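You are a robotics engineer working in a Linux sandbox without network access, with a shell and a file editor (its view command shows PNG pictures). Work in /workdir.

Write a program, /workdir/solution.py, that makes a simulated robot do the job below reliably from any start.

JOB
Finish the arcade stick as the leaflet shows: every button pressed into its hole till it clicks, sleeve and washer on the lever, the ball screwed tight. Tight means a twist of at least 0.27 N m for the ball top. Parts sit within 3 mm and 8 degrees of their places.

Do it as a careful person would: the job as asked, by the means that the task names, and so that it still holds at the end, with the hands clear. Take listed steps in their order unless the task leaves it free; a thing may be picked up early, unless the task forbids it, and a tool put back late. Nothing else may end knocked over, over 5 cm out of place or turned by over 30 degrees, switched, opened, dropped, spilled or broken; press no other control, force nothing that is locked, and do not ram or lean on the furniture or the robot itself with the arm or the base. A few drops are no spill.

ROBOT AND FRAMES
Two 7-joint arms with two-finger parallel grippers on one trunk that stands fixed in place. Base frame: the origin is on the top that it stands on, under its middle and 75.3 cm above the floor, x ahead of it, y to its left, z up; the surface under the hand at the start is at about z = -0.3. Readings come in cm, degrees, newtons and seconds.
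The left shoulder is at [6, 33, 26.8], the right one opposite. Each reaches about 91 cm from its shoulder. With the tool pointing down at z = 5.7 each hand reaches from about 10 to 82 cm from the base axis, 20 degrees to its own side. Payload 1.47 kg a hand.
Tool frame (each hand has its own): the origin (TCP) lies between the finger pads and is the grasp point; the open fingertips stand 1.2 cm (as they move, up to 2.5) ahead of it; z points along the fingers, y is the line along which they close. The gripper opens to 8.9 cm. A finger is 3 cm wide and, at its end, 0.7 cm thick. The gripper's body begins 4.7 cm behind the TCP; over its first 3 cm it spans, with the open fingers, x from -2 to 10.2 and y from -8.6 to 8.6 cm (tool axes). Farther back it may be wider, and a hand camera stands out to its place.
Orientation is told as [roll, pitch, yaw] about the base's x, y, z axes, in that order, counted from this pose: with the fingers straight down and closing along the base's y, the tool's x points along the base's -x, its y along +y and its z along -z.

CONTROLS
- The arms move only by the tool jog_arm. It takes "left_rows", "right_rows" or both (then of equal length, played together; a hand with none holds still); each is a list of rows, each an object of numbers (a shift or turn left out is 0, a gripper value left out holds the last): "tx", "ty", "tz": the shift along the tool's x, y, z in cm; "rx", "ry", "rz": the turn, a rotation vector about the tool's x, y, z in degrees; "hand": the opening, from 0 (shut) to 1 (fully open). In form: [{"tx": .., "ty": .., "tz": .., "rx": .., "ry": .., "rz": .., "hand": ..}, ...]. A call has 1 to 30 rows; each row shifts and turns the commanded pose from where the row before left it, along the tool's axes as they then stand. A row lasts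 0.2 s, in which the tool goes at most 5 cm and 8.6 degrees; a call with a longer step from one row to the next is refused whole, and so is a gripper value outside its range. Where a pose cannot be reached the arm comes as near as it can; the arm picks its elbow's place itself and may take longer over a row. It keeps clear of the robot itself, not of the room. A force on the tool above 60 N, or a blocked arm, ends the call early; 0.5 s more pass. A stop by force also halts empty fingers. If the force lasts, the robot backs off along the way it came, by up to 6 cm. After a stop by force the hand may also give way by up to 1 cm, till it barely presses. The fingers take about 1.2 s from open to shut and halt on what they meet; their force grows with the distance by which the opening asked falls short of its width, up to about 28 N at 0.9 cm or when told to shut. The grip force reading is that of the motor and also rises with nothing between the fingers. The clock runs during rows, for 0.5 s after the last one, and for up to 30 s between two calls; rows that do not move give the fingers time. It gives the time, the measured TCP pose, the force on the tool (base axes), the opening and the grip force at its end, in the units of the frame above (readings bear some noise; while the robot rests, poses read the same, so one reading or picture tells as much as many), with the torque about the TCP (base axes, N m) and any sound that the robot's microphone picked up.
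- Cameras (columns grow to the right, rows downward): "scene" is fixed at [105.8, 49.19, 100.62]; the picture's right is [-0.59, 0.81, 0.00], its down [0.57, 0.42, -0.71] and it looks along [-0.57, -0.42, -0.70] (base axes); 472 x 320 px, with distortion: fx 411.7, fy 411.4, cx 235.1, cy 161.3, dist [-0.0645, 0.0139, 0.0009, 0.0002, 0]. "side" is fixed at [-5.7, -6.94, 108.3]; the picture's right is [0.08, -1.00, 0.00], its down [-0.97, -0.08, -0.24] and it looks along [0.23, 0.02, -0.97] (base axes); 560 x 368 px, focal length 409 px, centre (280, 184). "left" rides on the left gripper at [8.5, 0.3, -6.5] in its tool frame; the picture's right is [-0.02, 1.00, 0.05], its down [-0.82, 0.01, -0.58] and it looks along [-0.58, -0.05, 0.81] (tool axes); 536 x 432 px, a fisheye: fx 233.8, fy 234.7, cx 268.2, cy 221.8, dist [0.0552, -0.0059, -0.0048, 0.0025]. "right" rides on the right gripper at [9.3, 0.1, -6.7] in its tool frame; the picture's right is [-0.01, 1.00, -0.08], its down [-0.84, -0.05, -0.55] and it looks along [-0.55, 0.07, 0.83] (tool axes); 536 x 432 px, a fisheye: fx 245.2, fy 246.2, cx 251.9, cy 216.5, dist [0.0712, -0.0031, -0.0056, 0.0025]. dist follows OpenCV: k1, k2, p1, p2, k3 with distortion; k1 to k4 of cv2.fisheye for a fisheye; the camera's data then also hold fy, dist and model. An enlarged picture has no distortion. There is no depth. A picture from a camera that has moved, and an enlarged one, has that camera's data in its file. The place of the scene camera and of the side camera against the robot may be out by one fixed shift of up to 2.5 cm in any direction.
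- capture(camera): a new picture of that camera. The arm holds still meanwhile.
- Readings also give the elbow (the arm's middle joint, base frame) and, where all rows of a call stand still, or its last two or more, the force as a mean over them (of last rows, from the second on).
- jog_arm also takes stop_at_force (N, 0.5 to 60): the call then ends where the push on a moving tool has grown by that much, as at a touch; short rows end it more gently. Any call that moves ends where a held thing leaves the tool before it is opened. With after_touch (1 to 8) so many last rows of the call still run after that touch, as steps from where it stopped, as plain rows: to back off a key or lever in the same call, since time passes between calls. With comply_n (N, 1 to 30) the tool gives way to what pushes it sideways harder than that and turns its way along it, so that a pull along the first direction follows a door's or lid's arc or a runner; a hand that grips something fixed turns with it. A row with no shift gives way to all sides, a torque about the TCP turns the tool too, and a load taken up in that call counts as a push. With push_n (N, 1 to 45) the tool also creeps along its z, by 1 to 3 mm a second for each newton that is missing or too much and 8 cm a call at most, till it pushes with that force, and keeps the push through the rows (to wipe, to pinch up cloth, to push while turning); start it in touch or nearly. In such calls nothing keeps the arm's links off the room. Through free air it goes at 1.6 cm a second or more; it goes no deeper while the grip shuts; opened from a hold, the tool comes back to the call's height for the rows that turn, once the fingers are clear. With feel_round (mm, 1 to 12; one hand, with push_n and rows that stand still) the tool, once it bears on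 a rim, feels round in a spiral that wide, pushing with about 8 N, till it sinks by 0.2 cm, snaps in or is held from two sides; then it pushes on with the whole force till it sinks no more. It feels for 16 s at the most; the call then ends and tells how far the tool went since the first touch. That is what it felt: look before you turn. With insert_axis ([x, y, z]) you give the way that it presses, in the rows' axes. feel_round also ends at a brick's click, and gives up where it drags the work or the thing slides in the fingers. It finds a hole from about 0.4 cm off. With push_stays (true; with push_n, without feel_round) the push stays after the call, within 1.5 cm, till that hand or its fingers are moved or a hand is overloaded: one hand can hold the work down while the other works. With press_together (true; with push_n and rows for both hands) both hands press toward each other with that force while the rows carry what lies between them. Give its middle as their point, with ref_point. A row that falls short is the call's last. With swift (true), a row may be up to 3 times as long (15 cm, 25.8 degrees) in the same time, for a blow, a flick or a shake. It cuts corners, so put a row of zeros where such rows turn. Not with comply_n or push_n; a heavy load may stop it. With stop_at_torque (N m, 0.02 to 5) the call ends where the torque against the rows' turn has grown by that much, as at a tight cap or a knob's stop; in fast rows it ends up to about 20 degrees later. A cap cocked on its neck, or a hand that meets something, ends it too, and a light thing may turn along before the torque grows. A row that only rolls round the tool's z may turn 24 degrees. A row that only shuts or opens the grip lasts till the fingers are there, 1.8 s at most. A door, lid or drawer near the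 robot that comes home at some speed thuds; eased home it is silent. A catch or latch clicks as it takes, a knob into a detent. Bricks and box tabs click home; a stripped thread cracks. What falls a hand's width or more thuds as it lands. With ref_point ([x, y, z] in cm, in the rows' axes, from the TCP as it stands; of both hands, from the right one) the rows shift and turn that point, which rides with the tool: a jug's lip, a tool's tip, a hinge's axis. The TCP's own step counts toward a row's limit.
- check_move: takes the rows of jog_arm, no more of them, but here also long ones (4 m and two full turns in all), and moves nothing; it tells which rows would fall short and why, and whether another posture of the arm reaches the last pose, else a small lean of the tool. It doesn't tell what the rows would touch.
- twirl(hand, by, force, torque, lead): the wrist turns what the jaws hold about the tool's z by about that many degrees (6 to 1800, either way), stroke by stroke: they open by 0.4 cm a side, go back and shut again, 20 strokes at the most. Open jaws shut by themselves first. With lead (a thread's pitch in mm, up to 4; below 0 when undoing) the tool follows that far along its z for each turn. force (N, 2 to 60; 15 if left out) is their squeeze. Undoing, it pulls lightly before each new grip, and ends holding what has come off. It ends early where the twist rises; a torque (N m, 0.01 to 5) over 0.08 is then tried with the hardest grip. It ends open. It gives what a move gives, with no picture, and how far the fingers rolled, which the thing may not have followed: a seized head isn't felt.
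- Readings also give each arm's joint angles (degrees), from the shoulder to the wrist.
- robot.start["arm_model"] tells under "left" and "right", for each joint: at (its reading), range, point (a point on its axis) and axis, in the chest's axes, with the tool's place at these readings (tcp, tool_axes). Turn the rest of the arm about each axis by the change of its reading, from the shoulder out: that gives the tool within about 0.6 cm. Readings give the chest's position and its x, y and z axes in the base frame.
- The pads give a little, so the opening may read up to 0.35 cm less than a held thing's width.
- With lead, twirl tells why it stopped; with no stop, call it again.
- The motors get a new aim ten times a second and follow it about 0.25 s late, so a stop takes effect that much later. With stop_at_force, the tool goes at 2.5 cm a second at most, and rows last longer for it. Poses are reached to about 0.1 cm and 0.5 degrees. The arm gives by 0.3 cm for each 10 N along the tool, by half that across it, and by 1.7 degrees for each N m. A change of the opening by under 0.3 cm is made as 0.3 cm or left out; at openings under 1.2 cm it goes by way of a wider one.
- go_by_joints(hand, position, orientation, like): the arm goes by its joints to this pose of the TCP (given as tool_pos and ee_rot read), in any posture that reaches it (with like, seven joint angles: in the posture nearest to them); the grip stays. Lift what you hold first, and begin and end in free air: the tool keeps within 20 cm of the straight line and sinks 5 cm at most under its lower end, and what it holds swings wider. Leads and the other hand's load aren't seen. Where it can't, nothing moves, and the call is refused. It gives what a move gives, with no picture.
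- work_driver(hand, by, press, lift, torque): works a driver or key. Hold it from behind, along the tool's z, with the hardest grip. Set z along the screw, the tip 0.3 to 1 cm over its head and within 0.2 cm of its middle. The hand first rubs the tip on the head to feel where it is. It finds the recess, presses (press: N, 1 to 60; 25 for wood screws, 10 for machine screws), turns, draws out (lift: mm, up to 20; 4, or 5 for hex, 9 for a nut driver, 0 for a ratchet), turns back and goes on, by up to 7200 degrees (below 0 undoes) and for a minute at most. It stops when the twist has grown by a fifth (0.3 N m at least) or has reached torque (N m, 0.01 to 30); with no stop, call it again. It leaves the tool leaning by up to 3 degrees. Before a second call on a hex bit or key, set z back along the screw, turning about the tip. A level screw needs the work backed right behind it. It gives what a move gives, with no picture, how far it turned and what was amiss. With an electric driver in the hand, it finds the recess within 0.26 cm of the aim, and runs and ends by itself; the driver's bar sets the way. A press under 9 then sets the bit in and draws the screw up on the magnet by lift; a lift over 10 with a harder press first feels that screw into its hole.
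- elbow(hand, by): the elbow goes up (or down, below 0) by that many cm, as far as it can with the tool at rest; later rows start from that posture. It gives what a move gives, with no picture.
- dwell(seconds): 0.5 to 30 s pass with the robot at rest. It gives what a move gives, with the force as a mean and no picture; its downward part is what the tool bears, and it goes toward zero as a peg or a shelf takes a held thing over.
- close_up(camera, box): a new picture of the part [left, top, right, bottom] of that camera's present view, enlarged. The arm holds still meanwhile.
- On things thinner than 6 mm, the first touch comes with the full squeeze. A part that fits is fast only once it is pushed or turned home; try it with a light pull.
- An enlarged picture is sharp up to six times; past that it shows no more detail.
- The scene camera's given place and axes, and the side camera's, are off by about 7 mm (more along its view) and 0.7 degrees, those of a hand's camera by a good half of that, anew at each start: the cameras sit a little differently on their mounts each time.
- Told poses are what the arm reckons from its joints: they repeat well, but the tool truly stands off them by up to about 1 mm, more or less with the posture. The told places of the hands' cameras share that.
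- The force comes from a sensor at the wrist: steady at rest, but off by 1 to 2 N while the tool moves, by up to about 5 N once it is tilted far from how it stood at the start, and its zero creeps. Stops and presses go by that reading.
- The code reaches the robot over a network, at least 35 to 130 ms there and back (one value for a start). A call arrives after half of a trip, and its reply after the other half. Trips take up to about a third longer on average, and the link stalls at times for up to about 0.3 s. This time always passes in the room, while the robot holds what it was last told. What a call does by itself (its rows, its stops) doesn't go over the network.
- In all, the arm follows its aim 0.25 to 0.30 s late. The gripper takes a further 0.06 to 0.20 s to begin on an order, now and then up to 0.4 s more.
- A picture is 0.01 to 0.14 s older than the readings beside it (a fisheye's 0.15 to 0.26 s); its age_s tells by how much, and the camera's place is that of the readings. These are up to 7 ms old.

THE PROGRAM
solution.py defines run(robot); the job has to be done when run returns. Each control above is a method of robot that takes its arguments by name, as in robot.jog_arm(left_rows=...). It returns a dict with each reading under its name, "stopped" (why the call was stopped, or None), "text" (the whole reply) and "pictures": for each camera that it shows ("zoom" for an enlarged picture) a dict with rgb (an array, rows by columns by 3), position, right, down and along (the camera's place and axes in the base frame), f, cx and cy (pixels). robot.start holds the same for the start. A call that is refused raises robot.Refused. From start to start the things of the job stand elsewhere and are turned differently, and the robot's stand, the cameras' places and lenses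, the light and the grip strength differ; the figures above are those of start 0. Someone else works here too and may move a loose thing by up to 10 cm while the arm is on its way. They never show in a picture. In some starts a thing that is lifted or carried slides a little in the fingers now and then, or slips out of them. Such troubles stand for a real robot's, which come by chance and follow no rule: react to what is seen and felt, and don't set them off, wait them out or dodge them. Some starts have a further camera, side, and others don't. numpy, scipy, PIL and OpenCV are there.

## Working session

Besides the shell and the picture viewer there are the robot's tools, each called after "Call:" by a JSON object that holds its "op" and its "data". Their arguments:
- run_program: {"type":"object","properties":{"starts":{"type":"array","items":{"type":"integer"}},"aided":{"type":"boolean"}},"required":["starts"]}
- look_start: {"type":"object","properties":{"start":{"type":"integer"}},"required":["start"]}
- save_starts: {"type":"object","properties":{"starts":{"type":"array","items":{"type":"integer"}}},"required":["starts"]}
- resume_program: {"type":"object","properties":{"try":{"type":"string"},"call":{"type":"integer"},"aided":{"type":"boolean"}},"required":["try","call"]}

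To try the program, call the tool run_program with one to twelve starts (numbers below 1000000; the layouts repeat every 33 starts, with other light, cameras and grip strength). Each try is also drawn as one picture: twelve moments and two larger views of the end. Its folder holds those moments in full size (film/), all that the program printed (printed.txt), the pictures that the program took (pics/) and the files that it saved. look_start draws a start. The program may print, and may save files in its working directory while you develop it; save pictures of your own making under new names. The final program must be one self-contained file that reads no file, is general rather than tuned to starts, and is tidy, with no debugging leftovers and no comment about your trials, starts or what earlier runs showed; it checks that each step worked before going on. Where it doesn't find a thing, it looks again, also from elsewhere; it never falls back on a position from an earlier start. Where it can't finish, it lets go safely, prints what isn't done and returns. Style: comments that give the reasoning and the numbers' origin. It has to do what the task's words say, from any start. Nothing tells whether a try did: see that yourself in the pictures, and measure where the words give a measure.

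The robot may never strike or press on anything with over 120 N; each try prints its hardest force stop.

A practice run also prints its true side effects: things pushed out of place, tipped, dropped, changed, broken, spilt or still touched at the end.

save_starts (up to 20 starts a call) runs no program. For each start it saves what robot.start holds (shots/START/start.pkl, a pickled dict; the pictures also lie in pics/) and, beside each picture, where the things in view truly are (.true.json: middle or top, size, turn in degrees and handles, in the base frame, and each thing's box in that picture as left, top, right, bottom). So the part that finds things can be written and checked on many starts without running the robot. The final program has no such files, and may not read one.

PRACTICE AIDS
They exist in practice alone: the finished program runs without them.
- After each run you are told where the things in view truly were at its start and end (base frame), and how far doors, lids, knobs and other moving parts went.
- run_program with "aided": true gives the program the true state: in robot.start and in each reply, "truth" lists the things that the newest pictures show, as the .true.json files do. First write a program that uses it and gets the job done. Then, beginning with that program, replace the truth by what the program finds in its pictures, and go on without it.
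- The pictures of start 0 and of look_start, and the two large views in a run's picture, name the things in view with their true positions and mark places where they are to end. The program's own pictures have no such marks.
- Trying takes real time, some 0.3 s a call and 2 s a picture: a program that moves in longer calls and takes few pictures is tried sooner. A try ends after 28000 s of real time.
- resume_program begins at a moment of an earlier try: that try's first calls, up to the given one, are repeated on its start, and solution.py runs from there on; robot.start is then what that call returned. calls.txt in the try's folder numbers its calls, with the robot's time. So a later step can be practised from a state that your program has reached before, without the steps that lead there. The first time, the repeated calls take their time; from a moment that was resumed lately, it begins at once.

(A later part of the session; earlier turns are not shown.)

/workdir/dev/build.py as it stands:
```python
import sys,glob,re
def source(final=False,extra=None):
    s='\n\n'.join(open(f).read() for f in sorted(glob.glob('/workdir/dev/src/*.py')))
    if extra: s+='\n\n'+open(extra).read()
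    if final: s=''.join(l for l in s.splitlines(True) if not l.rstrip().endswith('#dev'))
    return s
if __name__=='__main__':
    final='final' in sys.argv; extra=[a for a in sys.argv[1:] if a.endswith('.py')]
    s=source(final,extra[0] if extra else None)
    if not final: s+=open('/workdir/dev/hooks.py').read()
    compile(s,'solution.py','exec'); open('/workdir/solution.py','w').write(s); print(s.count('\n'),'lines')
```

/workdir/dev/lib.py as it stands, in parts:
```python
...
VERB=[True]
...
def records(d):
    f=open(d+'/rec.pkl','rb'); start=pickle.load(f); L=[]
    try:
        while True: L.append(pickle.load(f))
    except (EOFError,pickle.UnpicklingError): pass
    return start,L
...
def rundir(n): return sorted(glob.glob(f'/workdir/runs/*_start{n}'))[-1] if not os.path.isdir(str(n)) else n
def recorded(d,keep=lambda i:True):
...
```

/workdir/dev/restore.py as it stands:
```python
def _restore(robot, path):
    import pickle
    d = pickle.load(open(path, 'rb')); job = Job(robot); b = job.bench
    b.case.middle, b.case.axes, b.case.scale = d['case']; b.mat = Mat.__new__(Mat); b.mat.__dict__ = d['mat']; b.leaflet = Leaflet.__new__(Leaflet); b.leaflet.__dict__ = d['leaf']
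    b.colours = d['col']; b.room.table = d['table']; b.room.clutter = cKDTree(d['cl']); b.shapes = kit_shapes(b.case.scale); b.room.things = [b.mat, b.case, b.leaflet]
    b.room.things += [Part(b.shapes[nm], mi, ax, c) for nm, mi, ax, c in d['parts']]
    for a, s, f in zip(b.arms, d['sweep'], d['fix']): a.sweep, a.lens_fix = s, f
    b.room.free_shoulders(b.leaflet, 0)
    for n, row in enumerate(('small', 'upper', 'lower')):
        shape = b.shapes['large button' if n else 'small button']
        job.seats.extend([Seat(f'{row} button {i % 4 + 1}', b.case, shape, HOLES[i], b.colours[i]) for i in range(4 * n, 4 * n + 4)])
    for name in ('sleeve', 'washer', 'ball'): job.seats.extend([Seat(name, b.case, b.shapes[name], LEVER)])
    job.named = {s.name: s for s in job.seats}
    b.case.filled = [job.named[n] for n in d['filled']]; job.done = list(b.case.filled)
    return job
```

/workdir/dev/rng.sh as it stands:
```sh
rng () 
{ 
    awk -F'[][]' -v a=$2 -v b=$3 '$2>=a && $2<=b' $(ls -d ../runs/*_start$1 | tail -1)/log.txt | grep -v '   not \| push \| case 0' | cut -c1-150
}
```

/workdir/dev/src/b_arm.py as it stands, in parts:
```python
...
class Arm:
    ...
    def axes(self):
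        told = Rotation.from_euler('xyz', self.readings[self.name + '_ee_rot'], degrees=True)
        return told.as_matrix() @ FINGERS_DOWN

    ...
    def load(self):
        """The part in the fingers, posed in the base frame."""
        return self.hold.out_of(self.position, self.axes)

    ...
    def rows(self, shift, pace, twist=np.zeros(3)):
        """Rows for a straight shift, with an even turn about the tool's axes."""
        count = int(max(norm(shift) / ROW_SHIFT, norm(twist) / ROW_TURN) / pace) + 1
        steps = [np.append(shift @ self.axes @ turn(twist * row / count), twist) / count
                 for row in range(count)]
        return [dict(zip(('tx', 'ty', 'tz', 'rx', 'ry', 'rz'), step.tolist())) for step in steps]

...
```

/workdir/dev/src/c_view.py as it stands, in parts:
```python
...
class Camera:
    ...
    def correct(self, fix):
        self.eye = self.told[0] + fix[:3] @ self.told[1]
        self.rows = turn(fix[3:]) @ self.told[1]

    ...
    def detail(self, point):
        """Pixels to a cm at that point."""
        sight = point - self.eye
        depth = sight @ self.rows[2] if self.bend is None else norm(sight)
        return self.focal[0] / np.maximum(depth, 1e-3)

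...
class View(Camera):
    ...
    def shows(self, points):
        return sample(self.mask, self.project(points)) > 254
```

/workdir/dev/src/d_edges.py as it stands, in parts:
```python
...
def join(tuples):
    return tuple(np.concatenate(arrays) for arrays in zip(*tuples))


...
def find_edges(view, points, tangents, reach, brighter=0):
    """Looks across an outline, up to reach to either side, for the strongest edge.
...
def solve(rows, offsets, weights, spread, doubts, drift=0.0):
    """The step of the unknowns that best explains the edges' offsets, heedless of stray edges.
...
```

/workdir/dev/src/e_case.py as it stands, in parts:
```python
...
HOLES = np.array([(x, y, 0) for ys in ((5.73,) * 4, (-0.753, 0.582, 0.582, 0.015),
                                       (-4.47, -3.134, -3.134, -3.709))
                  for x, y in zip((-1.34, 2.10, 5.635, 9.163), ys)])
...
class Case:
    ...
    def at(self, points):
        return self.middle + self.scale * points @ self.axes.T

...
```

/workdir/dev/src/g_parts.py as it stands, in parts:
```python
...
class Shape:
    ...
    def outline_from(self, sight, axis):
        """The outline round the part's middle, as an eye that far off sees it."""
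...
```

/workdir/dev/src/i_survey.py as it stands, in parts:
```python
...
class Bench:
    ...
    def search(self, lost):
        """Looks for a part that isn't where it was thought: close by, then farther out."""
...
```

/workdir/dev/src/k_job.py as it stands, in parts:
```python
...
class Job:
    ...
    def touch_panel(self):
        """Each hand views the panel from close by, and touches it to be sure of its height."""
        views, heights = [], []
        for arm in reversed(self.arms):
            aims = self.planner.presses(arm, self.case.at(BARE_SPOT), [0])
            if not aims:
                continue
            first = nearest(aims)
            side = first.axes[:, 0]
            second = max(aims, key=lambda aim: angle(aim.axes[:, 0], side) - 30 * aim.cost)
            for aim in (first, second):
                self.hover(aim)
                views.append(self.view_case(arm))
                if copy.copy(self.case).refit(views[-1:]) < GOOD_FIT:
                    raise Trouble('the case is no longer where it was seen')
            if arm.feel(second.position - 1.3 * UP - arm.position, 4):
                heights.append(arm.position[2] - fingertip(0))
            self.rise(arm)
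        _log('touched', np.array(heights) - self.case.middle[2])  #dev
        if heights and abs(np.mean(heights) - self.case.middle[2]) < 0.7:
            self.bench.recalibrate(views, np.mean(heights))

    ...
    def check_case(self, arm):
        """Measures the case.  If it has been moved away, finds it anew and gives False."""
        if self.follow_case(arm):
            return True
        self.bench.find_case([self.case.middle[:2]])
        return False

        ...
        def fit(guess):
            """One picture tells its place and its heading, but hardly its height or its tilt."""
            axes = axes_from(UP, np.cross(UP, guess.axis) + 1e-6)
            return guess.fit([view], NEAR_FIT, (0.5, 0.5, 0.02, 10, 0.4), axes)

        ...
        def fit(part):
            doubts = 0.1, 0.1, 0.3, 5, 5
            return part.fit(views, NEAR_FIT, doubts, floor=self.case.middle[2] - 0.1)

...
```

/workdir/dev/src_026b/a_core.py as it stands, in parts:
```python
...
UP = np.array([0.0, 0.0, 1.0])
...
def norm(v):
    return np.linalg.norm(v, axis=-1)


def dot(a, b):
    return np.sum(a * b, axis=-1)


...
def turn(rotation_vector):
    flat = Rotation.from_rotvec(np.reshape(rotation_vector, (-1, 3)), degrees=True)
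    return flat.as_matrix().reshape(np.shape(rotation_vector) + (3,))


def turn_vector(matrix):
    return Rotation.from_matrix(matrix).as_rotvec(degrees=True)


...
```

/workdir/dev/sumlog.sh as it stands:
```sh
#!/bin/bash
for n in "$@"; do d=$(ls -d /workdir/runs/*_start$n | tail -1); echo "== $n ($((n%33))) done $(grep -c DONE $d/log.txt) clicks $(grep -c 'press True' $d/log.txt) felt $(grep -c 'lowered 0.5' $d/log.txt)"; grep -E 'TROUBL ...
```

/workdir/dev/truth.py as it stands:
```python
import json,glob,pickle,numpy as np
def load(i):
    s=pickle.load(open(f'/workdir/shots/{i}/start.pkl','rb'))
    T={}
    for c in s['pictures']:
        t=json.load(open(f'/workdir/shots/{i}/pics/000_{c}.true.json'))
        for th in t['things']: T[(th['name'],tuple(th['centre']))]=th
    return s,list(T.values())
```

```bash
cd /workdir/dev; N=34 W=120 ./sumlog.sh 4026 4029 4030 4032 4034 4035 4037 4040 4041 4042 4051 4057 | grep -v 'twirl TIGHT\|real\|CLOSER ball'; grep -c 'rose to the torque' ../runs/033*/log.txt | cut -d/ -f3,4 | tr '\n' ' '; grep -l leant ../runs/033*/log.txt
```

```text
== 4026 (0) done 15 clicks 12 felt 3
[21] REFUSED go_by_joints it found no way there; nothing moved
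[323] REPLAN
== 4029 (3) done 15 clicks 12 felt 5
[146] CLOSER small button [47.2, -13.4, 1.31] 0.62
[157] CLOSER large button [45.93, -23.28, 1.84] 0.58
[166] CLOSER large button [69.86, 3.03, 1.55] 0.53
[177] CLOSER large button [69.94, -15.91, 1.74] 0.5
[188] CLOSER large button [69.85, -36.35, 2.36] 0.4
[197] COMB [82.62, -40.47, 0.7] ['small button', 'large button']
[206] CLOSER small button [68.93, -35.76, 2.34] 0.45
[215] COMB [32.03, 52.22, 0.7] ['small button', 'large button']
[226] CLOSER large button [38.75, 37.0, 0.62] 0.41
[235] COMB [84.47, 47.87, 0.7] ['small button', 'large button']
[244] CLOSER small button [95.63, 38.35, 0.59] 0.47
[253] CLOSER small button [92.69, 46.57, -0.37] 0.39
[262] COMB [59.97, 54.18, 0.7] ['small button', 'large button']
[271] COMB [54.69, -42.43, 0.7] ['small button', 'large button']
[282] CLOSER small button [52.26, -53.53, 1.72] 0.42
[291] CLOSER large button [51.98, -50.39, 2.05] 0.42
[300] CLOSER large button [65.67, -43.74, 0.74] 0.41
[309] COMB [26.2, -36.4, 0.7] ['small button', 'large button']
[318] CLOSER large button [12.98, -38.02, 0.7] 0.43
[351] REPLAN
[572] CLOSER washer [43.15, 27.97, 1.3] 0.65
[592] CLOSER large button [40.2, -26.6, 0.08] 0.62
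[603] CLOSER small button [47.22, -13.35, 1.01] 0.57
[612] CLOSER large button [52.02, -29.95, -0.06] 0.57
== 4030 (4) done 15 clicks 12 felt 3
[316] SLID 0.8 [0.09, -0.02, 0.05] 7.05 
[316] SLID 0.8 [0.09, -0.02, 0.05] 7.09 
[546] TROUBLE ball it is no longer where it was seen
[563] REFUSED go_by_joints it found no way there; nothing moved
[571] SHOWN 0.95 0.45 
[576] PUT [34.38, -24.78, 1.83] 0.0 1.87
[596] SHOWN 0.99 0.22 
== 4032 (6) done 15 clicks 12 felt 6
[417] SLID 0.8 [0.22, -0.07, -0.3] 6.35 
[445] SLID 0.78 [0.19, -0.08, -0.36] 6.33 
== 4034 (8) done 15 clicks 12 felt 5
[299] PUT [57.01, -0.72, 1.91] 84.0 0.11
[316] PUT [57.01, -0.72, 1.69] 0.0 9.95
[467] TROUBLE lower button 2 it is no longer where it was seen
== 4035 (9) done 15 clicks 12 felt 2
[143] CLOSER washer [43.94, 30.24, 1.45] 0.62
== 4037 (11) done 15 clicks 12 felt 1
[149] CLOSER washer [45.06, 25.58, 1.43] 0.61
[574] PUT [52.38, -17.34, 1.73] 0.0 1.56
[594] SHOWN 0.9 0.49 
== 4040 (14) done 15 clicks 12 felt 7
== 4041 (15) done 15 clicks 12 felt 5
[272] TROUBLE small button 4 it is not in the fingers
== 4042 (16) done 15 clicks 12 felt 5
== 4051 (25) done 15 clicks 12 felt 17
[399] TROUBLE lower button 1 it is no longer where it was seen
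[570] PUT [50.57, -16.62, 2.36] 0.0 1.88
[590] SHOWN not 0.9 
[593] SHOWN not 0.99 
[596] SHOWN not 0.88 
[599] SHOWN not 0.98 
[602] REFUSED go_by_joints it found no way there; nothing moved
[631] PUT [50.57, -16.62, 2.44] 0.0 0.03
[637] TROUBLE ball it does not go in
[666] SHOWN not 0.83 
[669] SHOWN not 0.83 
[672] SHOWN not 0.79 
[675] SHOWN not 0.81 
[702]   < twirl 1233.3 the jaws are shut, and hold nothing []
[702] twirl the jaws are shut, and hold nothing 0.0 0 [54.02, 1.75, 11.12] [22.0, 31.0, 17.0, 95.0, -11.0, 55.0, -78.0]
[706] TROUBLE ball it is not in its place
[739] REFUSED go_by_joints it found no way there; nothing moved
[745] SHOWN 0.8 36.91 
[748] REFUSED go_by_joints it found no way there; nothing moved
[752] PUT [50.57, -16.62, 2.44] 57.0 8.62
[766] REFUSED go_by_joints it found no way there; nothing moved
[774] SHOWN 0.89 5.46 
[777] REFUSED go_by_joints it found no way there; nothing moved
[781] PUT [50.57, -16.62, 2.33] 0.0 2.54
[801] SHOWN 0.95 0.05 
== 4057 (31) done 15 clicks 12 felt 7
[589] PUT [61.03, 1.52, 1.87] 0.0 1.52
[610] SHOWN 0.88 0.72 
033_start4026/log.txt:2 033_start4029/log.txt:2 033_start4030/log.txt:2 033_start4032/log.txt:2 033_start4034/log.txt:2 033_start4035/log.txt:2 033_start4037/log.txt:2 033_start4040/log.txt:2 033_start4041/log.txt:2 033_start4042/log.txt:2 033_start4051/log.txt:2 033_start4057/log.txt:2 
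```

```bash
cd /workdir/dev; . ./rng.sh; grep -n 'found . ball\|thread' ../runs/033_start4051/log.txt | head -3; rng 4051 555 745 | grep -v 'hold\|gripped\|SHOWN\|down' | cut -c1-125
```

```text
25:[146] thread 0.0 [0.0, 0.0, 1.0]
26:[146] found 0 ball [75.78, 29.73, 1.32] 0.0 0.67 0.28 [114.0, 31.0, 43.0]
201:[562] thread 0.0 [0.0, 0.0, 1.0]
[557] seated 0.67 [0.0, 0.08, 0.09] 0.35 
[557] DONE washer 828.1
[557] PICK ball left [75.78, 29.73, 1.33] 0.0 lam 15.0 cost 3.03
[562] hover 0.9 [-0.01, -0.03, 0.04] hue 2 
[562] thread 0.0 [0.0, 0.0, 1.0]
[570] PUT [50.57, -16.62, 2.36] 0.0 1.88
[576] hover 0.86 [0.03, 0.09, -0.01] hue 1 
[576] thread 0.0 [0.0, 0.0, 1.0]
[576] PICK ball left [50.6, -16.51, 2.36] 0.0 lam 0.0 cost 0.0
[579] hover 0.8 [0.0, -0.04, 0.0] hue 2 
[579] thread 0.0 [0.0, 0.0, 1.0]
[590] thread 0.0 [0.0, 0.0, 1.0]
[593] thread 0.0 [0.0, 0.0, 1.0]
[596] thread 0.0 [0.0, 0.0, 1.0]
[599] thread 0.0 [0.0, 0.0, 1.0]
[602] REFUSED go_by_joints it found no way there; nothing moved
[609] lowered 0 0.61 [0.0, 0.06, 0.51] [0.9, 1.2, 0.7]
[610] lowered 0.5 0.61 [0.18, 0.36, 0.52] [0.4, -1.1, 3.1]
[611] lowered 0.5 0.61 [0.6, 1.86, -1.4] [1.0, 1.2, 0.2]
[617] lowered 0 0.61 [0.05, 0.13, 0.49] [1.5, 0.6, 0.9]
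[618] lowered 0.5 0.61 [0.23, 0.29, 0.49] [0.3, 2.6, 3.1]
[619] lowered 0.5 0.61 [0.57, 0.79, 0.33] [0.8, 2.3, 3.5]
[620] lowered 0.5 0.61 [1.04, 1.63, -1.15] [1.2, 1.9, 1.8]
[625] lowered 0 0.61 [-0.04, 0.02, 0.47] [0.9, 1.2, 0.7]
[626] lowered 0.5 0.61 [-0.55, -0.89, 0.26] [0.8, 0.3, -0.1]
[627] lowered 0.5 0.61 [-0.92, -1.29, -0.27] [-1.3, 0.0, 1.2]
[631] PUT [50.57, -16.62, 2.44] 0.0 0.03
[637] hover 0.8 [-0.01, 0.08, -0.02] hue 1 
[637] thread 0.0 [0.0, 0.0, 1.0]
[637] TROUBLE ball it does not go in
[649] seated 0.16 [-0.13, 0.08, 0.91] 0.0 
[649] PICK ball right [50.61, -16.62, 2.44] 0.0 lam 0.0 cost 0.42
[655] hover 0.87 [-0.03, 0.05, -0.04] hue 0 
[655] thread 0.0 [0.0, 0.0, 1.0]
[666] thread 0.0 [0.0, 0.0, 1.0]
[669] thread 0.0 [0.0, 0.0, 1.0]
[672] thread 0.0 [0.0, 0.0, 1.0]
[675] thread 0.0 [0.0, 0.0, 1.0]
[683] lowered 0 0.61 [-0.0, -0.02, 0.29] [0.8, 0.3, 0.4]
[684] lowered 0.5 0.61 [-0.83, -0.37, 0.26] [0.8, 0.3, -0.3]
[685] lowered 0.5 0.61 [-1.3, -0.48, -0.24] [1.1, 0.7, 0.8]
[691] lowered 0 0.61 [0.01, -0.02, 0.33] [0.6, 0.5, 0.5]
[692] lowered 0.5 0.61 [-0.91, -0.21, 0.16] [-0.1, 0.2, 2.7]
[697] lowered 0 0.61 [0.04, -0.03, 0.34] [0.8, 0.4, 0.4]
[698] lowered 0.5 0.61 [0.63, -0.41, 0.35] [2.0, 2.6, 3.1]
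[699] lowered 0.5 0.61 [-0.31, 0.56, 0.21] [-1.2, 1.0, 1.8]
[700] twirl None 170.0 2 [53.99, 1.79, 11.12] [48.0, 31.0, -14.0, 95.0, 9.0, 55.0, 80.0]
[706] seated 0.19 [0.03, 0.05, 0.79] 0.0 
[706] TROUBLE ball it is not in its place
[720] seated 0.17 [-0.0, 0.05, 0.81] 0.0 
[729] thread 0.0 [0.0, 0.0, 1.0]
[729] found 0 ball [52.54, 4.97, 6.75] 0.0 0.81 0.81 [95.0, 23.0, 33.0]
[729] PICK ball left [52.54, 4.97, 6.75] 0.0 lam 0.0 cost 0.0
[732] hover 0.76 [0.01, -0.01, 0.03] hue 5 
[732] thread 0.0 [0.0, 0.0, 1.0]
[739] REFUSED go_by_joints it found no way there; nothing moved
[745] thread 0.37 [0.51, -0.43, -0.74]
```

```bash
cd /workdir/dev; . ./rng.sh; rng 4029 100 360 | grep -v 'CLOSER\|COMB\|sweep' | cut -c1-125; grep -B3 -m1 'CLOSER washer' ../runs/033_start4029/log.txt | cut -c1-120;  grep 'DONE\|PICK' ../runs/033_start4029/log.txt | sed -n 6,10p; cat pics.py
```

```text
[146] calibrated 20 0.82 [53.23, 5.73, 4.53] 1.0 [0.36, 0.02, 0.96, -0.31, 0.24, -0.1] [-1.18, -0.12, -0.66, 0.77, -0.39, 0.1
[146] mat 0.48 [55.33, 5.73, 0.16] 94.0
[146] leaflet 6721 5277 [25.95, 6.2, 12.67] [21.55, 15.6] [0.85, 0.15, 0.51]
[146] plan 0.79 0.41 [9.5, -10.2, -0.0]
[146] found 0 large button [53.25, 28.24, 1.43] 0.0 0.84 0.32 [164.0, 46.0, 62.0]
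[146] found 0 small button [49.85, 24.89, 1.43] 0.0 0.82 0.49 [187.0, 90.0, 47.0]
[146] found 0 large button [58.04, 39.01, 1.43] 0.0 0.81 0.28 [46.0, 82.0, 153.0]
[146] found 0 large button [68.06, 32.28, 1.43] 0.0 0.78 0.3 [166.0, 49.0, 58.0]
[146] found 0 sleeve [67.98, 36.72, 1.28] 0.0 0.72 0.47 [98.0, 97.0, 96.0]
[146] found 0 small button [71.58, 17.1, 0.48] 0.0 0.71 0.41 [175.0, 84.0, 40.0]
[146] thread 0.0 [0.0, 0.0, 1.0]
[146] found 0 ball [50.57, 41.75, 0.79] 0.0 0.71 0.35 [145.0, 35.0, 45.0]
[146] found 0 large button [40.09, -26.59, 0.48] 0.0 0.68 0.31 [174.0, 138.0, 33.0]
[146] found 0 washer [43.09, 28.02, 1.44] 0.0 0.65 0.24 [93.0, 89.0, 83.0]
[146] found 0 small button [54.4, -11.47, 1.43] 0.0 0.65 0.37 [179.0, 179.0, 181.0]
[146] found 0 large button [51.99, -29.68, 0.48] 0.0 0.63 0.17 [35.0, 101.0, 49.0]
[177] found 0 large button [69.88, 3.04, 1.43] 0.0 0.87 0.51 [39.0, 75.0, 141.0]
[188] found 0 large button [69.3, -15.68, 1.43] 0.0 0.64 0.31 [181.0, 143.0, 34.0]
[345] touched [-0.08, -0.22]
[345] recalibrated -0.15 [53.26, 5.69, 4.38] 100.27 [0.27, -0.19, 1.05, -0.11, 0.14, -0.07] [-0.66, 0.3, -0.14, 0.09, 0.13, 0
[345] PICK small button right [54.4, -11.47, 1.28] 0.0 lam 0.0 cost 3.63
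[351] hover 0.89 [0.26, -0.06, 0.02] hue 2 
[351] REPLAN
[351] PICK small button left [54.66, -11.53, 1.28] 0.0 lam 0.0 cost 3.28
[357] hover 0.86 [-0.19, -0.01, 0.02] hue 0 
[572]    not 2 small button [39.99, -26.55, 0.38] 16.8 0.39
[572]    not 2 large button [43.14, 27.95, 1.23] 132.08 0.38
[572]    not 2 small button [69.68, -36.28, 2.44] 125.68 0.38
[572] CLOSER washer [43.15, 27.97, 1.3] 0.65
[410] PICK small button left [71.58, 17.1, 0.33] 0.0 lam 0.0 cost 1.37
[437] DONE small button 3 611.8
[621] PICK small button left [47.15, -13.25, 1.26] 0.0 lam 0.0 cost 0.48
[651] DONE small button 4 848.7
[651] PICK large button left [53.24, 28.24, 1.26] 0.0 lam 0.0 cost 0.49
from lib import *
d=rundir(sys.argv[1]); K=[int(a) for a in sys.argv[2:]]
start,L=records(d); ims=[]
for i,(name,k,r,dt,w) in enumerate(L):
    if (i+1 in K or not K) and name in('capture','close_up') and i>1:
        im=list(decode(r)['pictures'].values())[0]['rgb'][...,::-1]; s=int(os.environ.get('S',380)); f=s/max(im.shape[:2]); im=cv2.resize(im,None,fx=f,fy=f,interpolation=cv2.INTER_AREA)
        im=(255*(im/255.)**0.7).astype('u1'); c=np.zeros((s,s,3),'u1'); c[:im.shape[0],:im.shape[1]]=im; cv2.putText(c,str(i+1),(4,16),0,.5,(0,255,0)); ims.append(c)
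C=int(os.environ.get('C',4)); ims+=[ims[0]*0]*(-len(ims)%C)
cv2.imwrite('m.png',np.vstack([np.hstack(ims[i:i+C]) for i in range(0,len(ims),C)]))
```

```bash
cd /workdir/dev; export OMP_NUM_THREADS=1; S=260 C=5 python3 pics.py 4051 590 593 596 599 666 669 672 675 745 774; cat src/e_case.py | sed -n '/def fit/,/def search/p'
```

```text
    def fitted(self):
        return [seat.pose(seat.home) for seat in self.filled]

    @property
    def covered(self):
        """For each hole, whether it has its button."""
        return [any(np.all(seat.place == hole) for seat in self.filled) for hole in HOLES]

    def inset(self, points):
        """How far the points lie inside the panel's edge."""
        out = np.abs((points - self.middle) @ self.axes[:, :2])
        return np.min(CASE_HALF * self.scale - out, axis=-1)

    def solids(self):
        half = np.append(CASE_HALF, CASE_HEIGHT / 2) * self.scale
        return [Box(self.middle - half[2] * UP, self.axes, half),
                Drum(self.at(LEVER + LEVER_HEIGHT / 2 * UP), UP, 0.3, LEVER_HEIGHT * self.scale),
                *(solid for part in self.fitted for solid in part.solids())]

    def search(self, views, near, half):
    def fit(self, views, reaches, doubts, cameras=()):
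        """Fits shift, yaw and scale to the views, and with them the given arms' camera mounts.

        Returns the share of the outline that lies on edges.
        """
        drift = np.concatenate([np.zeros(5)] + [arm.lens_fix for arm in cameras])
        # The mounts are told to about 0.4 cm, twice that along the view, and 0.4 degrees.
        doubts = [*doubts, *(0.4, 0.4, 0.8, 0.4, 0.4, 0.4) * len(cameras)]
        for reach in reaches:
            equations = []
            for view in views:
                view.correct(view.arm.lens_fix)
                points, tangents, brighter = self.outline_from(view.eye)
                normals, offsets, weights = find_edges(view, points, tangents, reach, brighter)
                spokes = points - self.middle
                mount = np.hstack([-normals @ view.rows.T,
                                   np.radians(np.cross(points - view.eye, normals)) @ view.rows.T])
                rows = np.column_stack([normals, np.radians(np.cross(spokes, normals)[:, 2]),
                                        dot(spokes, normals),
                                        *[mount * (arm is view.arm) for arm in cameras]])
                sharp = min(view.detail(self.middle) / 15, 1) ** 2
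                equations.append((rows, offsets, weights * sharp, view.shows(points) * sharp))
            rows, offsets, weights, most = join(equations)
            step = solve(rows, offsets, weights, reach / 3, doubts, drift)
            drift += step
            self.middle, self.axes = self.middle + step[:3], turn(step[3] * UP) @ self.axes
            self.scale *= 1 + step[4]
            for arm, fix in zip(cameras, drift[5:].reshape(-1, 6)):
                arm.lens_fix = fix.copy()
        return np.sum(weights * (np.abs(offsets - rows @ step) < 0.06)) / max(most.sum(), 25)
```

View /workdir/dev/m.png

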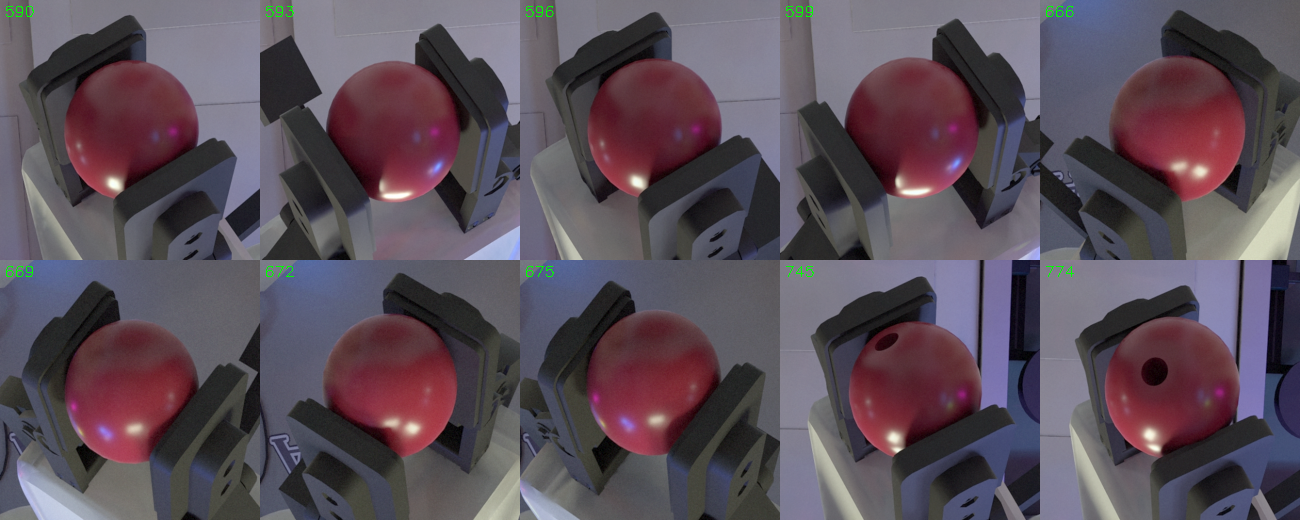

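```bash
cd /workdir/dev; export OMP_NUM_THREADS=1; cat > /tmp/t2.py <<'E'
import glob,re,numpy as np,collections
S=collections.defaultdict(list)
for f in sorted(glob.glob('/workdir/runs/02[5-9]_*/log.txt')+glob.glob('/workdir/runs/03[13]*/log.txt')):
    kind=None; seq=[]
    for l in open(f):
        m=re.search(r'PICK (\w+)',l)
        if m: kind=m.group(1)
        m=re.search(r'lowered (0|0.5) \S+ (\[.*?\])',l)
        if seq and not (m and m.group(1)=='0.5'):
            S[kind].append((f.split('/')[-2],seq[0][2],seq[-1][2],round(float(np.hypot(*seq[-1][:2])),2),len(seq))); seq=[]
        if m: seq.append(eval(m.group(2)))
for k,v in S.items():
    print(k,len(v),'felt',sum(x[4]>1 for x in v))
    print('  ',[x for x in v if x[4]>1 and (k=='ball' or x[1]-x[2]<0.3 or x[3]>0.4)])
    if k=='ball': print('  direct',sorted(x[1] for x in v if x[4]==1))
E
python3 /tmp/t2.py
cat > /tmp/t.py <<'E'
from lib import *
start,arms,V=recorded(4029,lambda i:12<i<147)
case=Case(); case.middle=np.array([53.23,5.73,4.53]); case.axes=turn(94*UP)
import pickle; d=pickle.load(open(rundir(4029)+'/state345.pkl','rb')); case.axes=d['case'][1]
V=[v for v in V if 'tour' in v.where or 'tiles' in v.where]; s,L=records(rundir(4029)); V=[v for v in V if L[v.call-1][0]=='close_up' and v.shows(case.at(HOLES)).mean()>0.5]; del L
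for rep in range(3):
    sc=case.fit(V,(1.2,1,.6,.3,.15,.1),(2,2,1,5,.05),arms); print(sc,case.middle,case.scale,[a.lens_fix for a in arms])
    if rep==0:
        for v in V:
            c=copy.copy(case); s=c.fit([v],(.1,),(1e-4,)*5); s2=c.fit([v],(1,.6,.3,.15,.1),(2,2,1e-4,5,1e-6)); print(v.call,v.arm.name,v.eye,round(v.detail(case.middle)),round(s,2),round(s2,2),(c.middle-case.middle)[:2])
E
PYTHONPATH=.:$PYTHONPATH python3 /tmp/t.py
```

```text
small 241 felt 64
   [('025_start40', 0.52, -0.28, 0.45, 2), ('026_start72', 0.47, -0.36, 0.53, 2), ('026_start92', 0.46, -0.27, 0.52, 2), ('026_start92', 0.51, -0.23, 0.49, 2), ('029_start3023', 0.48, -0.25, 0.45, 2)]
large 392 felt 73
   [('025_start62', 0.34, 0.06, 0.33, 2), ('031_start3029', 0.37, -0.28, 0.42, 2)]
sleeve 48 felt 33
   [('031_start3008', 1.92, 0.12, 0.55, 2)]
washer 48 felt 30
   []
ball 54 felt 23
   [('025_start54', 0.51, -0.12, 0.04, 2), ('026_start45', 0.42, -0.02, 0.13, 2), ('026_start50', 0.67, -0.02, 0.1, 2), ('026_start52', 0.44, -0.18, 0.11, 2), ('026_start65', 0.48, -0.01, 0.03, 2), ('029_start48', 0.36, -0.18, 0.06, 2), ('029_start56', 0.44, -0.06, 0.03, 2), ('031_start3008', 0.41, -0.2, 0.03, 2), ('031_start3032', 0.55, -0.04, 0.04, 2), ('033_start4030', 0.52, -0.1, 0.07, 2), ('033_start4032', 0.45, -0.12, 0.59, 2), ('033_start4040', 0.52, -0.11, 0.06, 2), ('033_start4041', 0.39, -0.03, 0.26, 2), ('033_start4042', 0.52, -0.1, 0.21, 2), ('033_start4051', 0.51, -1.4, 1.95, 3), ('033_start4051', 0.49, -1.15, 1.93, 4), ('033_start4051', 0.47, -0.27, 1.58, 3), ('033_start4051', 0.29, -0.24, 1.39, 3), ('033_start4051', 0.33, 0.16, 0.93, 2), ('033_start4051', 0.34, 0.21, 0.64, 3), ('033_start4051', 0.39, -0.17, 0.09, 2), ('033_start4057', 0.93, 0.28, 0.45, 4), ('033_start4057', 0.93, 0.24, 0.57, 3)]
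  direct [-0.16, -0.14, -0.12, -0.12, -0.12, -0.11, -0.11, -0.08, -0.07, -0.07, -0.07, -0.07, -0.06, -0.06, -0.06, -0.06, -0.05, -0.05, -0.05, -0.04, -0.04, -0.04, -0.03, -0.02, -0.0, 0.0, 0.01, 0.01, 0.02, 0.02, 0.14]
0.8195514755256188 [53.23  5.73  4.53] 1.0014962855784295 [array([ 0.36,  0.02,  0.96, -0.31,  0.24, -0.1 ]), array([-1.19, -0.12, -0.66,  0.77, -0.39,  0.17])]
22 left [35.06  6.68 47.12] 18 0.93 0.96 [-0.01  0.02]
29 left [40.05 12.82 47.13] 19 0.95 1.0 [-0.05 -0.  ]
36 left [42.5  24.24 47.07] 17 0.92 0.92 [ 0.02 -0.  ]
42 left [36.21 29.32 47.04] 20 0.92 0.92 [-0.01 -0.  ]
43 left [36.21 29.32 47.04] 21 1.0 1.0 [-0.01  0.01]
50 left [52.45 39.06 47.19] 17 0.98 0.99 [-0.01  0.  ]
55 left [47.37 32.89 47.15] 19 0.96 1.0 [-0.03  0.02]
62 left [67.1  35.01 47.01] 16 0.99 0.99 [-0.01 -0.  ]
65 left [73.29 29.98 47.05] 22 0.99 0.99 [-0.02 -0.01]
73 left [68.22 12.28 47.11] 18 0.88 0.99 [-0.01 -0.05]
76 left [73.21 18.58 47.05] 20 0.97 0.96 [ 0.02 -0.  ]
77 left [73.2  18.58 47.08] 23 0.99 0.99 [-0.   -0.01]
87 right [34.48 -4.84 48.31] 17 0.72 0.81 [ 0.07 -0.01]
96 right [39.48  1.38 48.36] 19 0.81 0.86 [ 0.03 -0.01]
103 right [ 46.41 -21.12  48.2 ] 16 0.23 0.61 [ 0.15 -0.09]
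111 right [ 40.2  -16.11  48.24] 20 0.27 0.71 [ 0.16 -0.11]
117 right [ 59.73 -20.88  48.72] 16 0.88 0.94 [0.02 0.04]
123 right [ 54.66 -27.11  48.71] 17 0.9 0.96 [-0.01  0.02]
138 right [65.47 -4.23 48.83] 17 0.7 0.79 [0.06 0.01]
143 right [70.53  2.06 48.88] 20 0.6 0.9 [0.09 0.05]
0.8197291501977433 [53.23  5.73  4.53] 1.001491414704687 [array([ 0.36,  0.02,  0.96, -0.31,  0.24, -0.1 ]), array([-1.18, -0.12, -0.66,  0.77, -0.39,  0.17])]
0.8195522935473454 [53.23  5.73  4.53] 1.0014936027548864 [array([ 0.36,  0.02,  0.96, -0.31,  0.24, -0.1 ]), array([-1.18, -0.12, -0.66,  0.77, -0.39,  0.17])]
```

```bash
cd /workdir/dev; export OMP_NUM_THREADS=1; grep -h calibrated ../runs/029*/log.txt ../runs/03[13]*/log.txt | grep -v recal | awk '{print $4}' | sort | tr '\n' ' '; echo; sed -n '/^def find_edges/,/^def [a-eg-rt-z]/p' src/d_edges.py | head -60; cat > t_cal2.py <<'E'
from lib import *
for n in sys.argv[1:]:
    d=rundir(n); line=[l for l in open(d+'/log.txt') if '] calibrated' in l][0]; last=int(line[1:line.index(']')])
    s,L=records(d); kinds=[(l[0],l[4]) for l in L]; del L
    start,arms,V=recorded(n,lambda i:i<=last and (kinds[i-1][0]=='close_up' or 'find_case' in kinds[i-1][1]))
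    case0=Case()
    for v in V:
        if 'find_case' in v.where: case0.search([v],v.eye,(50,50))
    V=[v for v in V if kinds[v.call-1][0]=='close_up' and v.shows(case0.at(HOLES)).mean()>0.5]
    print(n,case0.middle,case0.scale)
    for R in eval(os.environ['R']):
        case=copy.copy(case0)
        for a in arms: a.lens_fix=np.zeros(6)
        t=time.time(); sc=case.fit(V,R,(2,2,1,5,.05),arms); print('  ',round(sc,3),case.middle,*[a.lens_fix for a in arms],round(time.time()-t,1))
E
R='[(1.2,1,.6,.3,.15,.1),(1.2,),(2,),(2,1.6,1.2,1,.6,.3,.15,.1),(1.2,1.2,1.2,1,1,.6,.6,.3,.3,.15,.1)]' python3 t_cal2.py 4029
```

```text
0.11 0.59 0.82 0.83 0.84 0.87 0.87 0.88 0.88 0.89 0.89 0.9 0.91 0.91 0.91 0.91 0.92 0.92 0.92 0.93 0.94 0.94 0.94 0.94 0.95 0.95 0.95 0.96 0.96 0.96 0.96 0.96 0.96 0.97 0.97 0.97 0.97 0.98 
def find_edges(view, points, tangents, reach, brighter=0):
    """Looks across an outline, up to reach to either side, for the strongest edge.

    brighter is 1 where the outside has to be the brighter, -1 the inside, and 0 for any edge.
    Returns the outward normals, how far along them the edges lie, and their weights, 0 to 1.
    """
    normals = unit(np.cross(tangents, view.eye - points))
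    step = max(0.6 / view.detail(points.mean(axis=0)), reach / 14)
    count = max(round(reach / step), 2)
    offsets = np.arange(-count - 2, count + 3) * step
    lines = points[:, None] + offsets[:, None] * normals[:, None]
    along = np.array([-2, 0, 2])[:, None, None, None] * step * tangents[:, None]
    colours = view.colours(lines + along).mean(axis=0) @ OPPONENT
    change = colours[:, 2:] - colours[:, :-2]
    brighter = np.reshape(brighter, (-1, 1))
    strength = np.where(brighter == 0, norm(change) / 1.5, brighter * change[..., 0])
    before, at, after = strength[:, :-2], strength[:, 1:-1], strength[:, 2:]
    peaks = np.where((at > before) & (at >= after), np.maximum(at, 0), 0)
    offsets = offsets[2:-2]
    nearness = 1 - 0.5 * (offsets / offsets[0]) ** 2
    best = np.arange(len(points)), np.argmax(peaks * nearness, axis=1)
    curve = np.maximum(2 * at - before - after, 1e-6)[best]
    between = np.clip((after - before)[best] / (2 * curve), -0.5, 0.5)
    weights = peaks[best] ** 2 / (peaks[best] ** 2 + (2.5 * view.grain) ** 2)
    return normals, offsets[best[1]] + step * between, weights * view.shows(points)


def solve(rows, offsets, weights, spread, doubts, drift=0.0):
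    """The step of the unknowns that best explains the edges' offsets, heedless of stray edges.

    rows tell how each offset depends on the unknowns.  doubts tell how far these may be off their
    first guess, from which they have moved by drift so far.
    """
    pull, step = (spread / np.array(doubts)) ** 2, np.zeros(rows.shape[1])
    for width in (3, 2, 1.5, 1, 1):
        trust = weights / (1 + ((offsets - rows @ step) / (width * spread)) ** 2) ** 2
        step = np.linalg.solve((rows.T * trust) @ rows + np.diag(pull),
                               rows.T @ (trust * offsets) - pull * drift)
    return step


def match(views, plane, outlines, tone=lambda colours: colours.max(axis=-1)):
case search 0.63 [53.49, 5.78, 4.82] 93
4029 [53.49  5.78  4.82] 1.0
   0.819 [53.23  5.73  4.53] [ 0.36  0.02  0.96 -0.31  0.24 -0.1 ] [-1.18 -0.12 -0.66  0.77 -0.39  0.17] 0.6
   0.552 [53.27  5.72  4.4 ] [ 0.32 -0.01  1.1  -0.32  0.18 -0.03] [-1.04  0.19 -0.25  0.22 -0.26  0.2 ] 0.1
   0.492 [53.28  5.72  4.46] [ 0.3  -0.04  1.   -0.26  0.16 -0.02] [-0.81  0.23 -0.36  0.21 -0.02  0.26] 0.1
   0.82 [53.23  5.73  4.53] [ 0.36  0.02  0.96 -0.31  0.24 -0.1 ] [-1.18 -0.12 -0.66  0.77 -0.39  0.17] 0.9
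   0.819 [53.23  5.73  4.53] [ 0.36  0.02  0.96 -0.31  0.24 -0.1 ] [-1.18 -0.12 -0.66  0.77 -0.39  0.17] 1.2
```

```bash
cd /workdir/dev; export OMP_NUM_THREADS=1; cat >> t_cal2.py <<'E'
    if os.environ.get('EACH'):
        for fix in (arms[1].lens_fix,np.array([-0.66,0.3,-0.14,0.09,0.13,0.15])):
          arms[1].lens_fix=fix
          for v in V:
            if v.arm is arms[1]:
                c=copy.copy(case); s2=c.fit([v],(1,.6,.3,.15,.1),(2,2,2,5,1e-6)); print(v.call,v.eye,round(s2,2),(c.middle-case.middle),(c.middle-case.middle)@v.rows.T,turn_vector(case.axes.T@c.axes)[2].round(2), v.tool[1][:,0])
E
EACH=1 R='[(1.2,1,.6,.3,.15,.1)]' python3 t_cal2.py 4029; sed -n 1,50p src/c_view.py
```

```text
case search 0.63 [53.49, 5.78, 4.82] 93
4029 [53.49  5.78  4.82] 1.0
   0.819 [53.23  5.73  4.53] [ 0.36  0.02  0.96 -0.31  0.24 -0.1 ] [-1.18 -0.12 -0.66  0.77 -0.39  0.17] 0.6
87 [34.48 -4.84 48.31] 0.93 [-0.06 -0.08  0.23] [ 0.01  0.12 -0.22] 0.26 [-0.07  0.92  0.38]
96 [39.48  1.38 48.36] 0.95 [-0.02 -0.07  0.24] [ 0.04  0.11 -0.23] 0.19 [-0.07  0.92  0.38]
103 [ 46.42 -21.12  48.2 ] 0.93 [ 0.05 -0.49  0.57] [-0.28  0.38 -0.59] 0.28 [-0.96  0.18  0.19]
111 [ 40.21 -16.11  48.24] 0.95 [ 0.01 -0.43  0.55] [-0.23  0.33 -0.57] 0.28 [-0.96  0.18  0.19]
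117 [ 59.73 -20.88  48.72] 0.92 [ 0.02  0.06 -0.04] [-0.05 -0.04  0.03] 0.31 [ 0.99 -0.02  0.15]
123 [ 54.66 -27.12  48.7 ] 0.97 [-0.01  0.09 -0.09] [-0.08 -0.04  0.09] 0.28 [ 0.99 -0.02  0.15]
138 [65.47 -4.23 48.83] 0.88 [ 0.12 -0.07  0.23] [ 0.09  0.   -0.25] 0.09 [0.85 0.45 0.28]
143 [70.53  2.06 48.88] 0.96 [ 0.19 -0.01  0.26] [ 0.08 -0.08 -0.31] 0.12 [0.85 0.45 0.28]
87 [35.11 -5.32 48.02] 0.97 [ 0.14 -0.02 -0.06] [0.12 0.01 0.09] 0.14 [-0.07  0.92  0.38]
96 [40.11  0.9  48.07] 0.99 [ 0.19 -0.01 -0.07] [ 0.16 -0.    0.11] 0.1 [-0.07  0.92  0.38]
103 [ 47.1  -20.64  48.03] 0.98 [ 0.13 -0.16 -0.  ] [-0.13  0.16  0.02] 0.13 [-0.96  0.18  0.19]
111 [ 40.89 -15.63  48.08] 0.99 [ 0.12 -0.12 -0.08] [-0.11  0.11  0.1 ] 0.15 [-0.96  0.18  0.19]
117 [ 59.17 -21.38  48.33] 0.99 [ 0.11 -0.09 -0.15] [ 0.11 -0.15  0.08] 0.16 [ 0.99 -0.02  0.15]
123 [ 54.1  -27.62  48.32] 0.98 [ 0.09 -0.11 -0.11] [ 0.12 -0.12  0.05] 0.17 [ 0.99 -0.02  0.15]
138 [65.28 -4.9  48.35] 0.99 [ 0.21 -0.08 -0.12] [ 0.19 -0.15  0.05] 0.14 [0.85 0.45 0.28]
143 [70.34  1.39 48.4 ] 0.99 [ 0.27 -0.01 -0.14] [ 0.18 -0.24  0.05] 0.11 [0.85 0.45 0.28]
# ------------------------------------------------------------------------------------ pictures

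FIELD = 61  # the fisheyes' image circle ends a few degrees beyond this angle from their axis


def sample(image, pixels):
    """An image's values at any array of (column, row) places."""
    flat = pixels.reshape(-1, 2).astype(np.float32)
    padded = np.resize(flat, (len(flat) // 1024 + 1, 1024, 2))  # cv2 limits a map's sides
    values = cv2.remap(image, padded, None, cv2.INTER_LINEAR)
    values = values.reshape((-1,) + image.shape[2:])[:len(flat)]
    return values.reshape(pixels.shape[:-1] + image.shape[2:]).astype(np.float32)


class Camera:
    """A hand's camera at one place, as a fisheye or enlarged."""

    def __init__(self, arm, picture=None):
        self.arm = arm
        if picture is None:
            picture = arm.optics
            self.told = arm.position + arm.axes @ arm.eye, arm.eye_axes @ arm.axes.T
        else:
            self.told = (np.array(picture['position']),
                         np.array([picture[k] for k in ('right', 'down', 'along')]))
        self.focal = np.array([picture['f'], picture.get('fy', picture['f'])])
        # The told centre counts from a pixel's corner, cv2 from its middle.
        self.centre = np.array([picture['cx'], picture['cy']]) - 0.5
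        self.bend = picture['dist'] if picture.get('model') == 'fisheye' else None
        self.size = np.array(picture['rgb'].shape[1::-1])
        self.correct(arm.lens_fix)

    def correct(self, fix):
        self.eye = self.told[0] + fix[:3] @ self.told[1]
        self.rows = turn(fix[3:]) @ self.told[1]

    def project(self, points):
        seen = (points - self.eye) @ self.rows.T
        if self.bend is None:
            return self.centre + self.focal * seen[..., :2] / np.maximum(seen[..., 2:], 1e-3)
        off = np.arctan2(norm(seen[..., :2]), seen[..., 2])
        bent = off * np.polyval([*self.bend[::-1], 1], off * off)
        return self.centre + self.focal * unit(seen[..., :2]) * bent[..., None]

    def detail(self, point):
        """Pixels to a cm at that point."""
        sight = point - self.eye
        depth = sight @ self.rows[2] if self.bend is None else norm(sight)
        return self.focal[0] / np.maximum(depth, 1e-3)
```

```bash
cd /workdir/dev; export OMP_NUM_THREADS=1; cat > t_cal3.py <<'E'
from lib import *
VERB[0]=False
def fit(self, views, reaches, doubts, cameras, da, dv):
    n=len(views); drift = np.concatenate([np.zeros(5)] + [arm.lens_fix for arm in cameras]+[np.zeros(6+3*n)])
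    doubts = [*doubts, *(0.4, 0.4, 0.8, 0.4, 0.4, 0.4) * len(cameras)]+[da]*6+[dv*(norm(v.eye-self.middle)/45) for v in views for _ in range(3)]
    for reach in reaches:
        equations = []
        for i,view in enumerate(views):
            view.correct(view.arm.lens_fix); k=cameras.index(view.arm)
            points, tangents, brighter = self.outline_from(view.eye); points=points+drift[17+3*k:20+3*k]+drift[23+3*i:26+3*i]
            normals, offsets, weights = find_edges(view, points, tangents, reach, brighter)
            spokes = points - self.middle
            mount = np.hstack([-normals @ view.rows.T, np.radians(np.cross(points - view.eye, normals)) @ view.rows.T])
            rows = np.column_stack([normals, np.radians(np.cross(spokes, normals)[:, 2]), dot(spokes, normals), *[mount * (arm is view.arm) for arm in cameras],*[normals*(o is view or o is view.arm) for o in [*cameras,*views]]])
            sharp = min(view.detail(self.middle) / 15, 1) ** 2
            equations.append((rows, offsets, weights * sharp, view.shows(points) * sharp))
        rows, offsets, weights, most = join(equations)
        step = solve(rows, offsets, weights, reach / 3, doubts, drift); drift += step
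        self.middle, self.axes = self.middle + step[:3], turn(step[3] * UP) @ self.axes; self.scale *= 1 + step[4]
        for arm, fix in zip(cameras, drift[5:17].reshape(-1, 6)): arm.lens_fix = fix.copy()
    return np.sum(weights * (np.abs(offsets - rows @ step) < 0.06)) / max(most.sum(), 25)
for n in sys.argv[1:]:
    d=rundir(n); log=open(d+'/log.txt').readlines(); at=lambda w,k=0:[int(l[1:l.index(']')]) for l in log if w in l][k]; last=at('] calibrated'); end=at('] DONE',7)
    s,L=records(d); kinds=[(l[0],l[4]) for l in L]; del L
    start,arms,V=recorded(n,lambda i:(i<=last and (kinds[i-1][0]=='close_up' or 'find_case' in kinds[i-1][1])) or (i<end and 'view_case' in kinds[i-1][1]))
    case0=Case()
    for v in V:
        if 'find_case' in v.where: case0.search([v],v.eye,(50,50))
    near=[v for v in V if last<v.call<=at('recalibrated')]; later=[v for v in V if v.call>at('recalibrated')]
    V=[v for v in V if v.call<=last and kinds[v.call-1][0]=='close_up' and v.shows(case0.at(HOLES)).mean()>0.5]
    out=[]
    def where(case,v):
        c=copy.copy(case); c.fit([v],(1,.6,.3,.15,.1),(2,2,2,5,1e-6)); p=0.6*v.tool[0]+.4*v.eye; return c.middle+c.axes@case.axes.T@((p-case.middle)*(1,1,0))-p*(1,1,0)-case.middle*UP
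    for da,dv in eval(os.environ['R']):
        case=copy.copy(case0)
        for a in arms: a.lens_fix=np.zeros(6)
        sc=fit(case,V,(1.2,1,.6,.3,.15,.1),(2,2,1,5,.05),arms,da,dv)
        P=[where(case,v) for v in near]; e1=[norm(P[i]-P[i+1]) for i in range(0,len(P),2)]
        h=pickle.load(open(d+'/state%d.pkl'%at('recalibrated'),'rb'))['case'][0][2]; dz=h-case.middle[2]; case.middle=case.middle+dz*UP
        fit(case,V+near,(.6,.3,.15,.1),(1,1,1e-4,2,.02),arms,da,dv); e2=[]
        for a in arms:
            P=np.array([where(case,v) for v in near+later if v.arm is a])
            if len(P)>2: e2+=list(norm(np.diff(P,axis=0)[:,:2]))
        out+=[max(e1),dz,np.sqrt(np.mean(np.square(e2)))]
    print(n,' '.join('%6.3f'%x+(' |' if i%3==2 else '') for i,x in enumerate(out)),flush=True)
E
export R='[(1e-6,1e-6),(.1,1e-6),(.1,.03),(.1,.08)]'; (python3 t_cal3.py 4029 4026 4030 4032 4034 4035 3004 3005 > /tmp/a.txt 2>&1 & python3 t_cal3.py 4037 4040 4041 4042 4051 4057 3013 3016 > /tmp/b.txt 2>&1; wait); cat /tmp/a.txt /tmp/b.txt
```

```text
4029  1.376 -0.152  0.083 |  0.228 -0.245  0.063 |  0.114 -0.239  0.049 |  0.090 -0.233  0.050 |
4026  0.135 -0.013  0.037 |  0.128  0.004  0.033 |  0.105 -0.040  0.030 |  0.107 -0.106  0.029 |
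4030  0.211 -0.029  0.039 |  0.158 -0.125  0.038 |  0.108 -0.079  0.030 |  0.121 -0.130  0.029 |
4032  0.283  0.185  0.116 |  0.105  0.032  0.040 |  0.080  0.001  0.023 |  0.069  0.066  0.020 |
4034  0.329 -0.004  0.096 |  0.148 -0.009  0.073 |  0.094 -0.027  0.068 |  0.107 -0.001  0.071 |
4035  0.308 -0.101  0.050 |  0.091 -0.066  0.048 |  0.101 -0.118  0.037 |  0.124 -0.139  0.043 |
3004  0.204 -0.041  0.038 |  0.231 -0.063  0.041 |  0.090 -0.054  0.031 |  0.143 -0.094  0.029 |
3005  0.154  0.024  0.030 |  0.126 -0.024  0.030 |  0.112 -0.016  0.030 |  0.109 -0.009  0.032 |
4037  0.169  0.026  0.029 |  0.133 -0.013  0.029 |  0.069 -0.087  0.025 |  0.067 -0.076  0.024 |
4040  0.146  0.140  0.048 |  0.104 -0.031  0.023 |  0.094 -0.046  0.026 |  0.102 -0.026  0.027 |
4041  0.126  0.025  0.033 |  0.081 -0.002  0.028 |  0.063 -0.054  0.024 |  0.092 -0.078  0.022 |
4042  0.361 -0.098  0.056 |  0.373 -0.059  0.082 |  0.154 -0.047  0.039 |  0.122 -0.050  0.039 |
4051  0.177  0.005  0.052 |  0.158 -0.040  0.050 |  0.109 -0.026  0.028 |  0.127 -0.028  0.029 |
4057  0.145 -0.019  0.022 |  0.165 -0.025  0.022 |  0.041 -0.050  0.025 |  0.056 -0.051  0.028 |
3013  0.214 -0.005  0.075 |  0.177 -0.002  0.072 |  0.089 -0.028  0.071 |  0.069 -0.051  0.071 |
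3016  0.128 -0.021  0.088 |  0.134 -0.090  0.067 |  0.160 -0.102  0.038 |  0.220 -0.030  0.038 |
```

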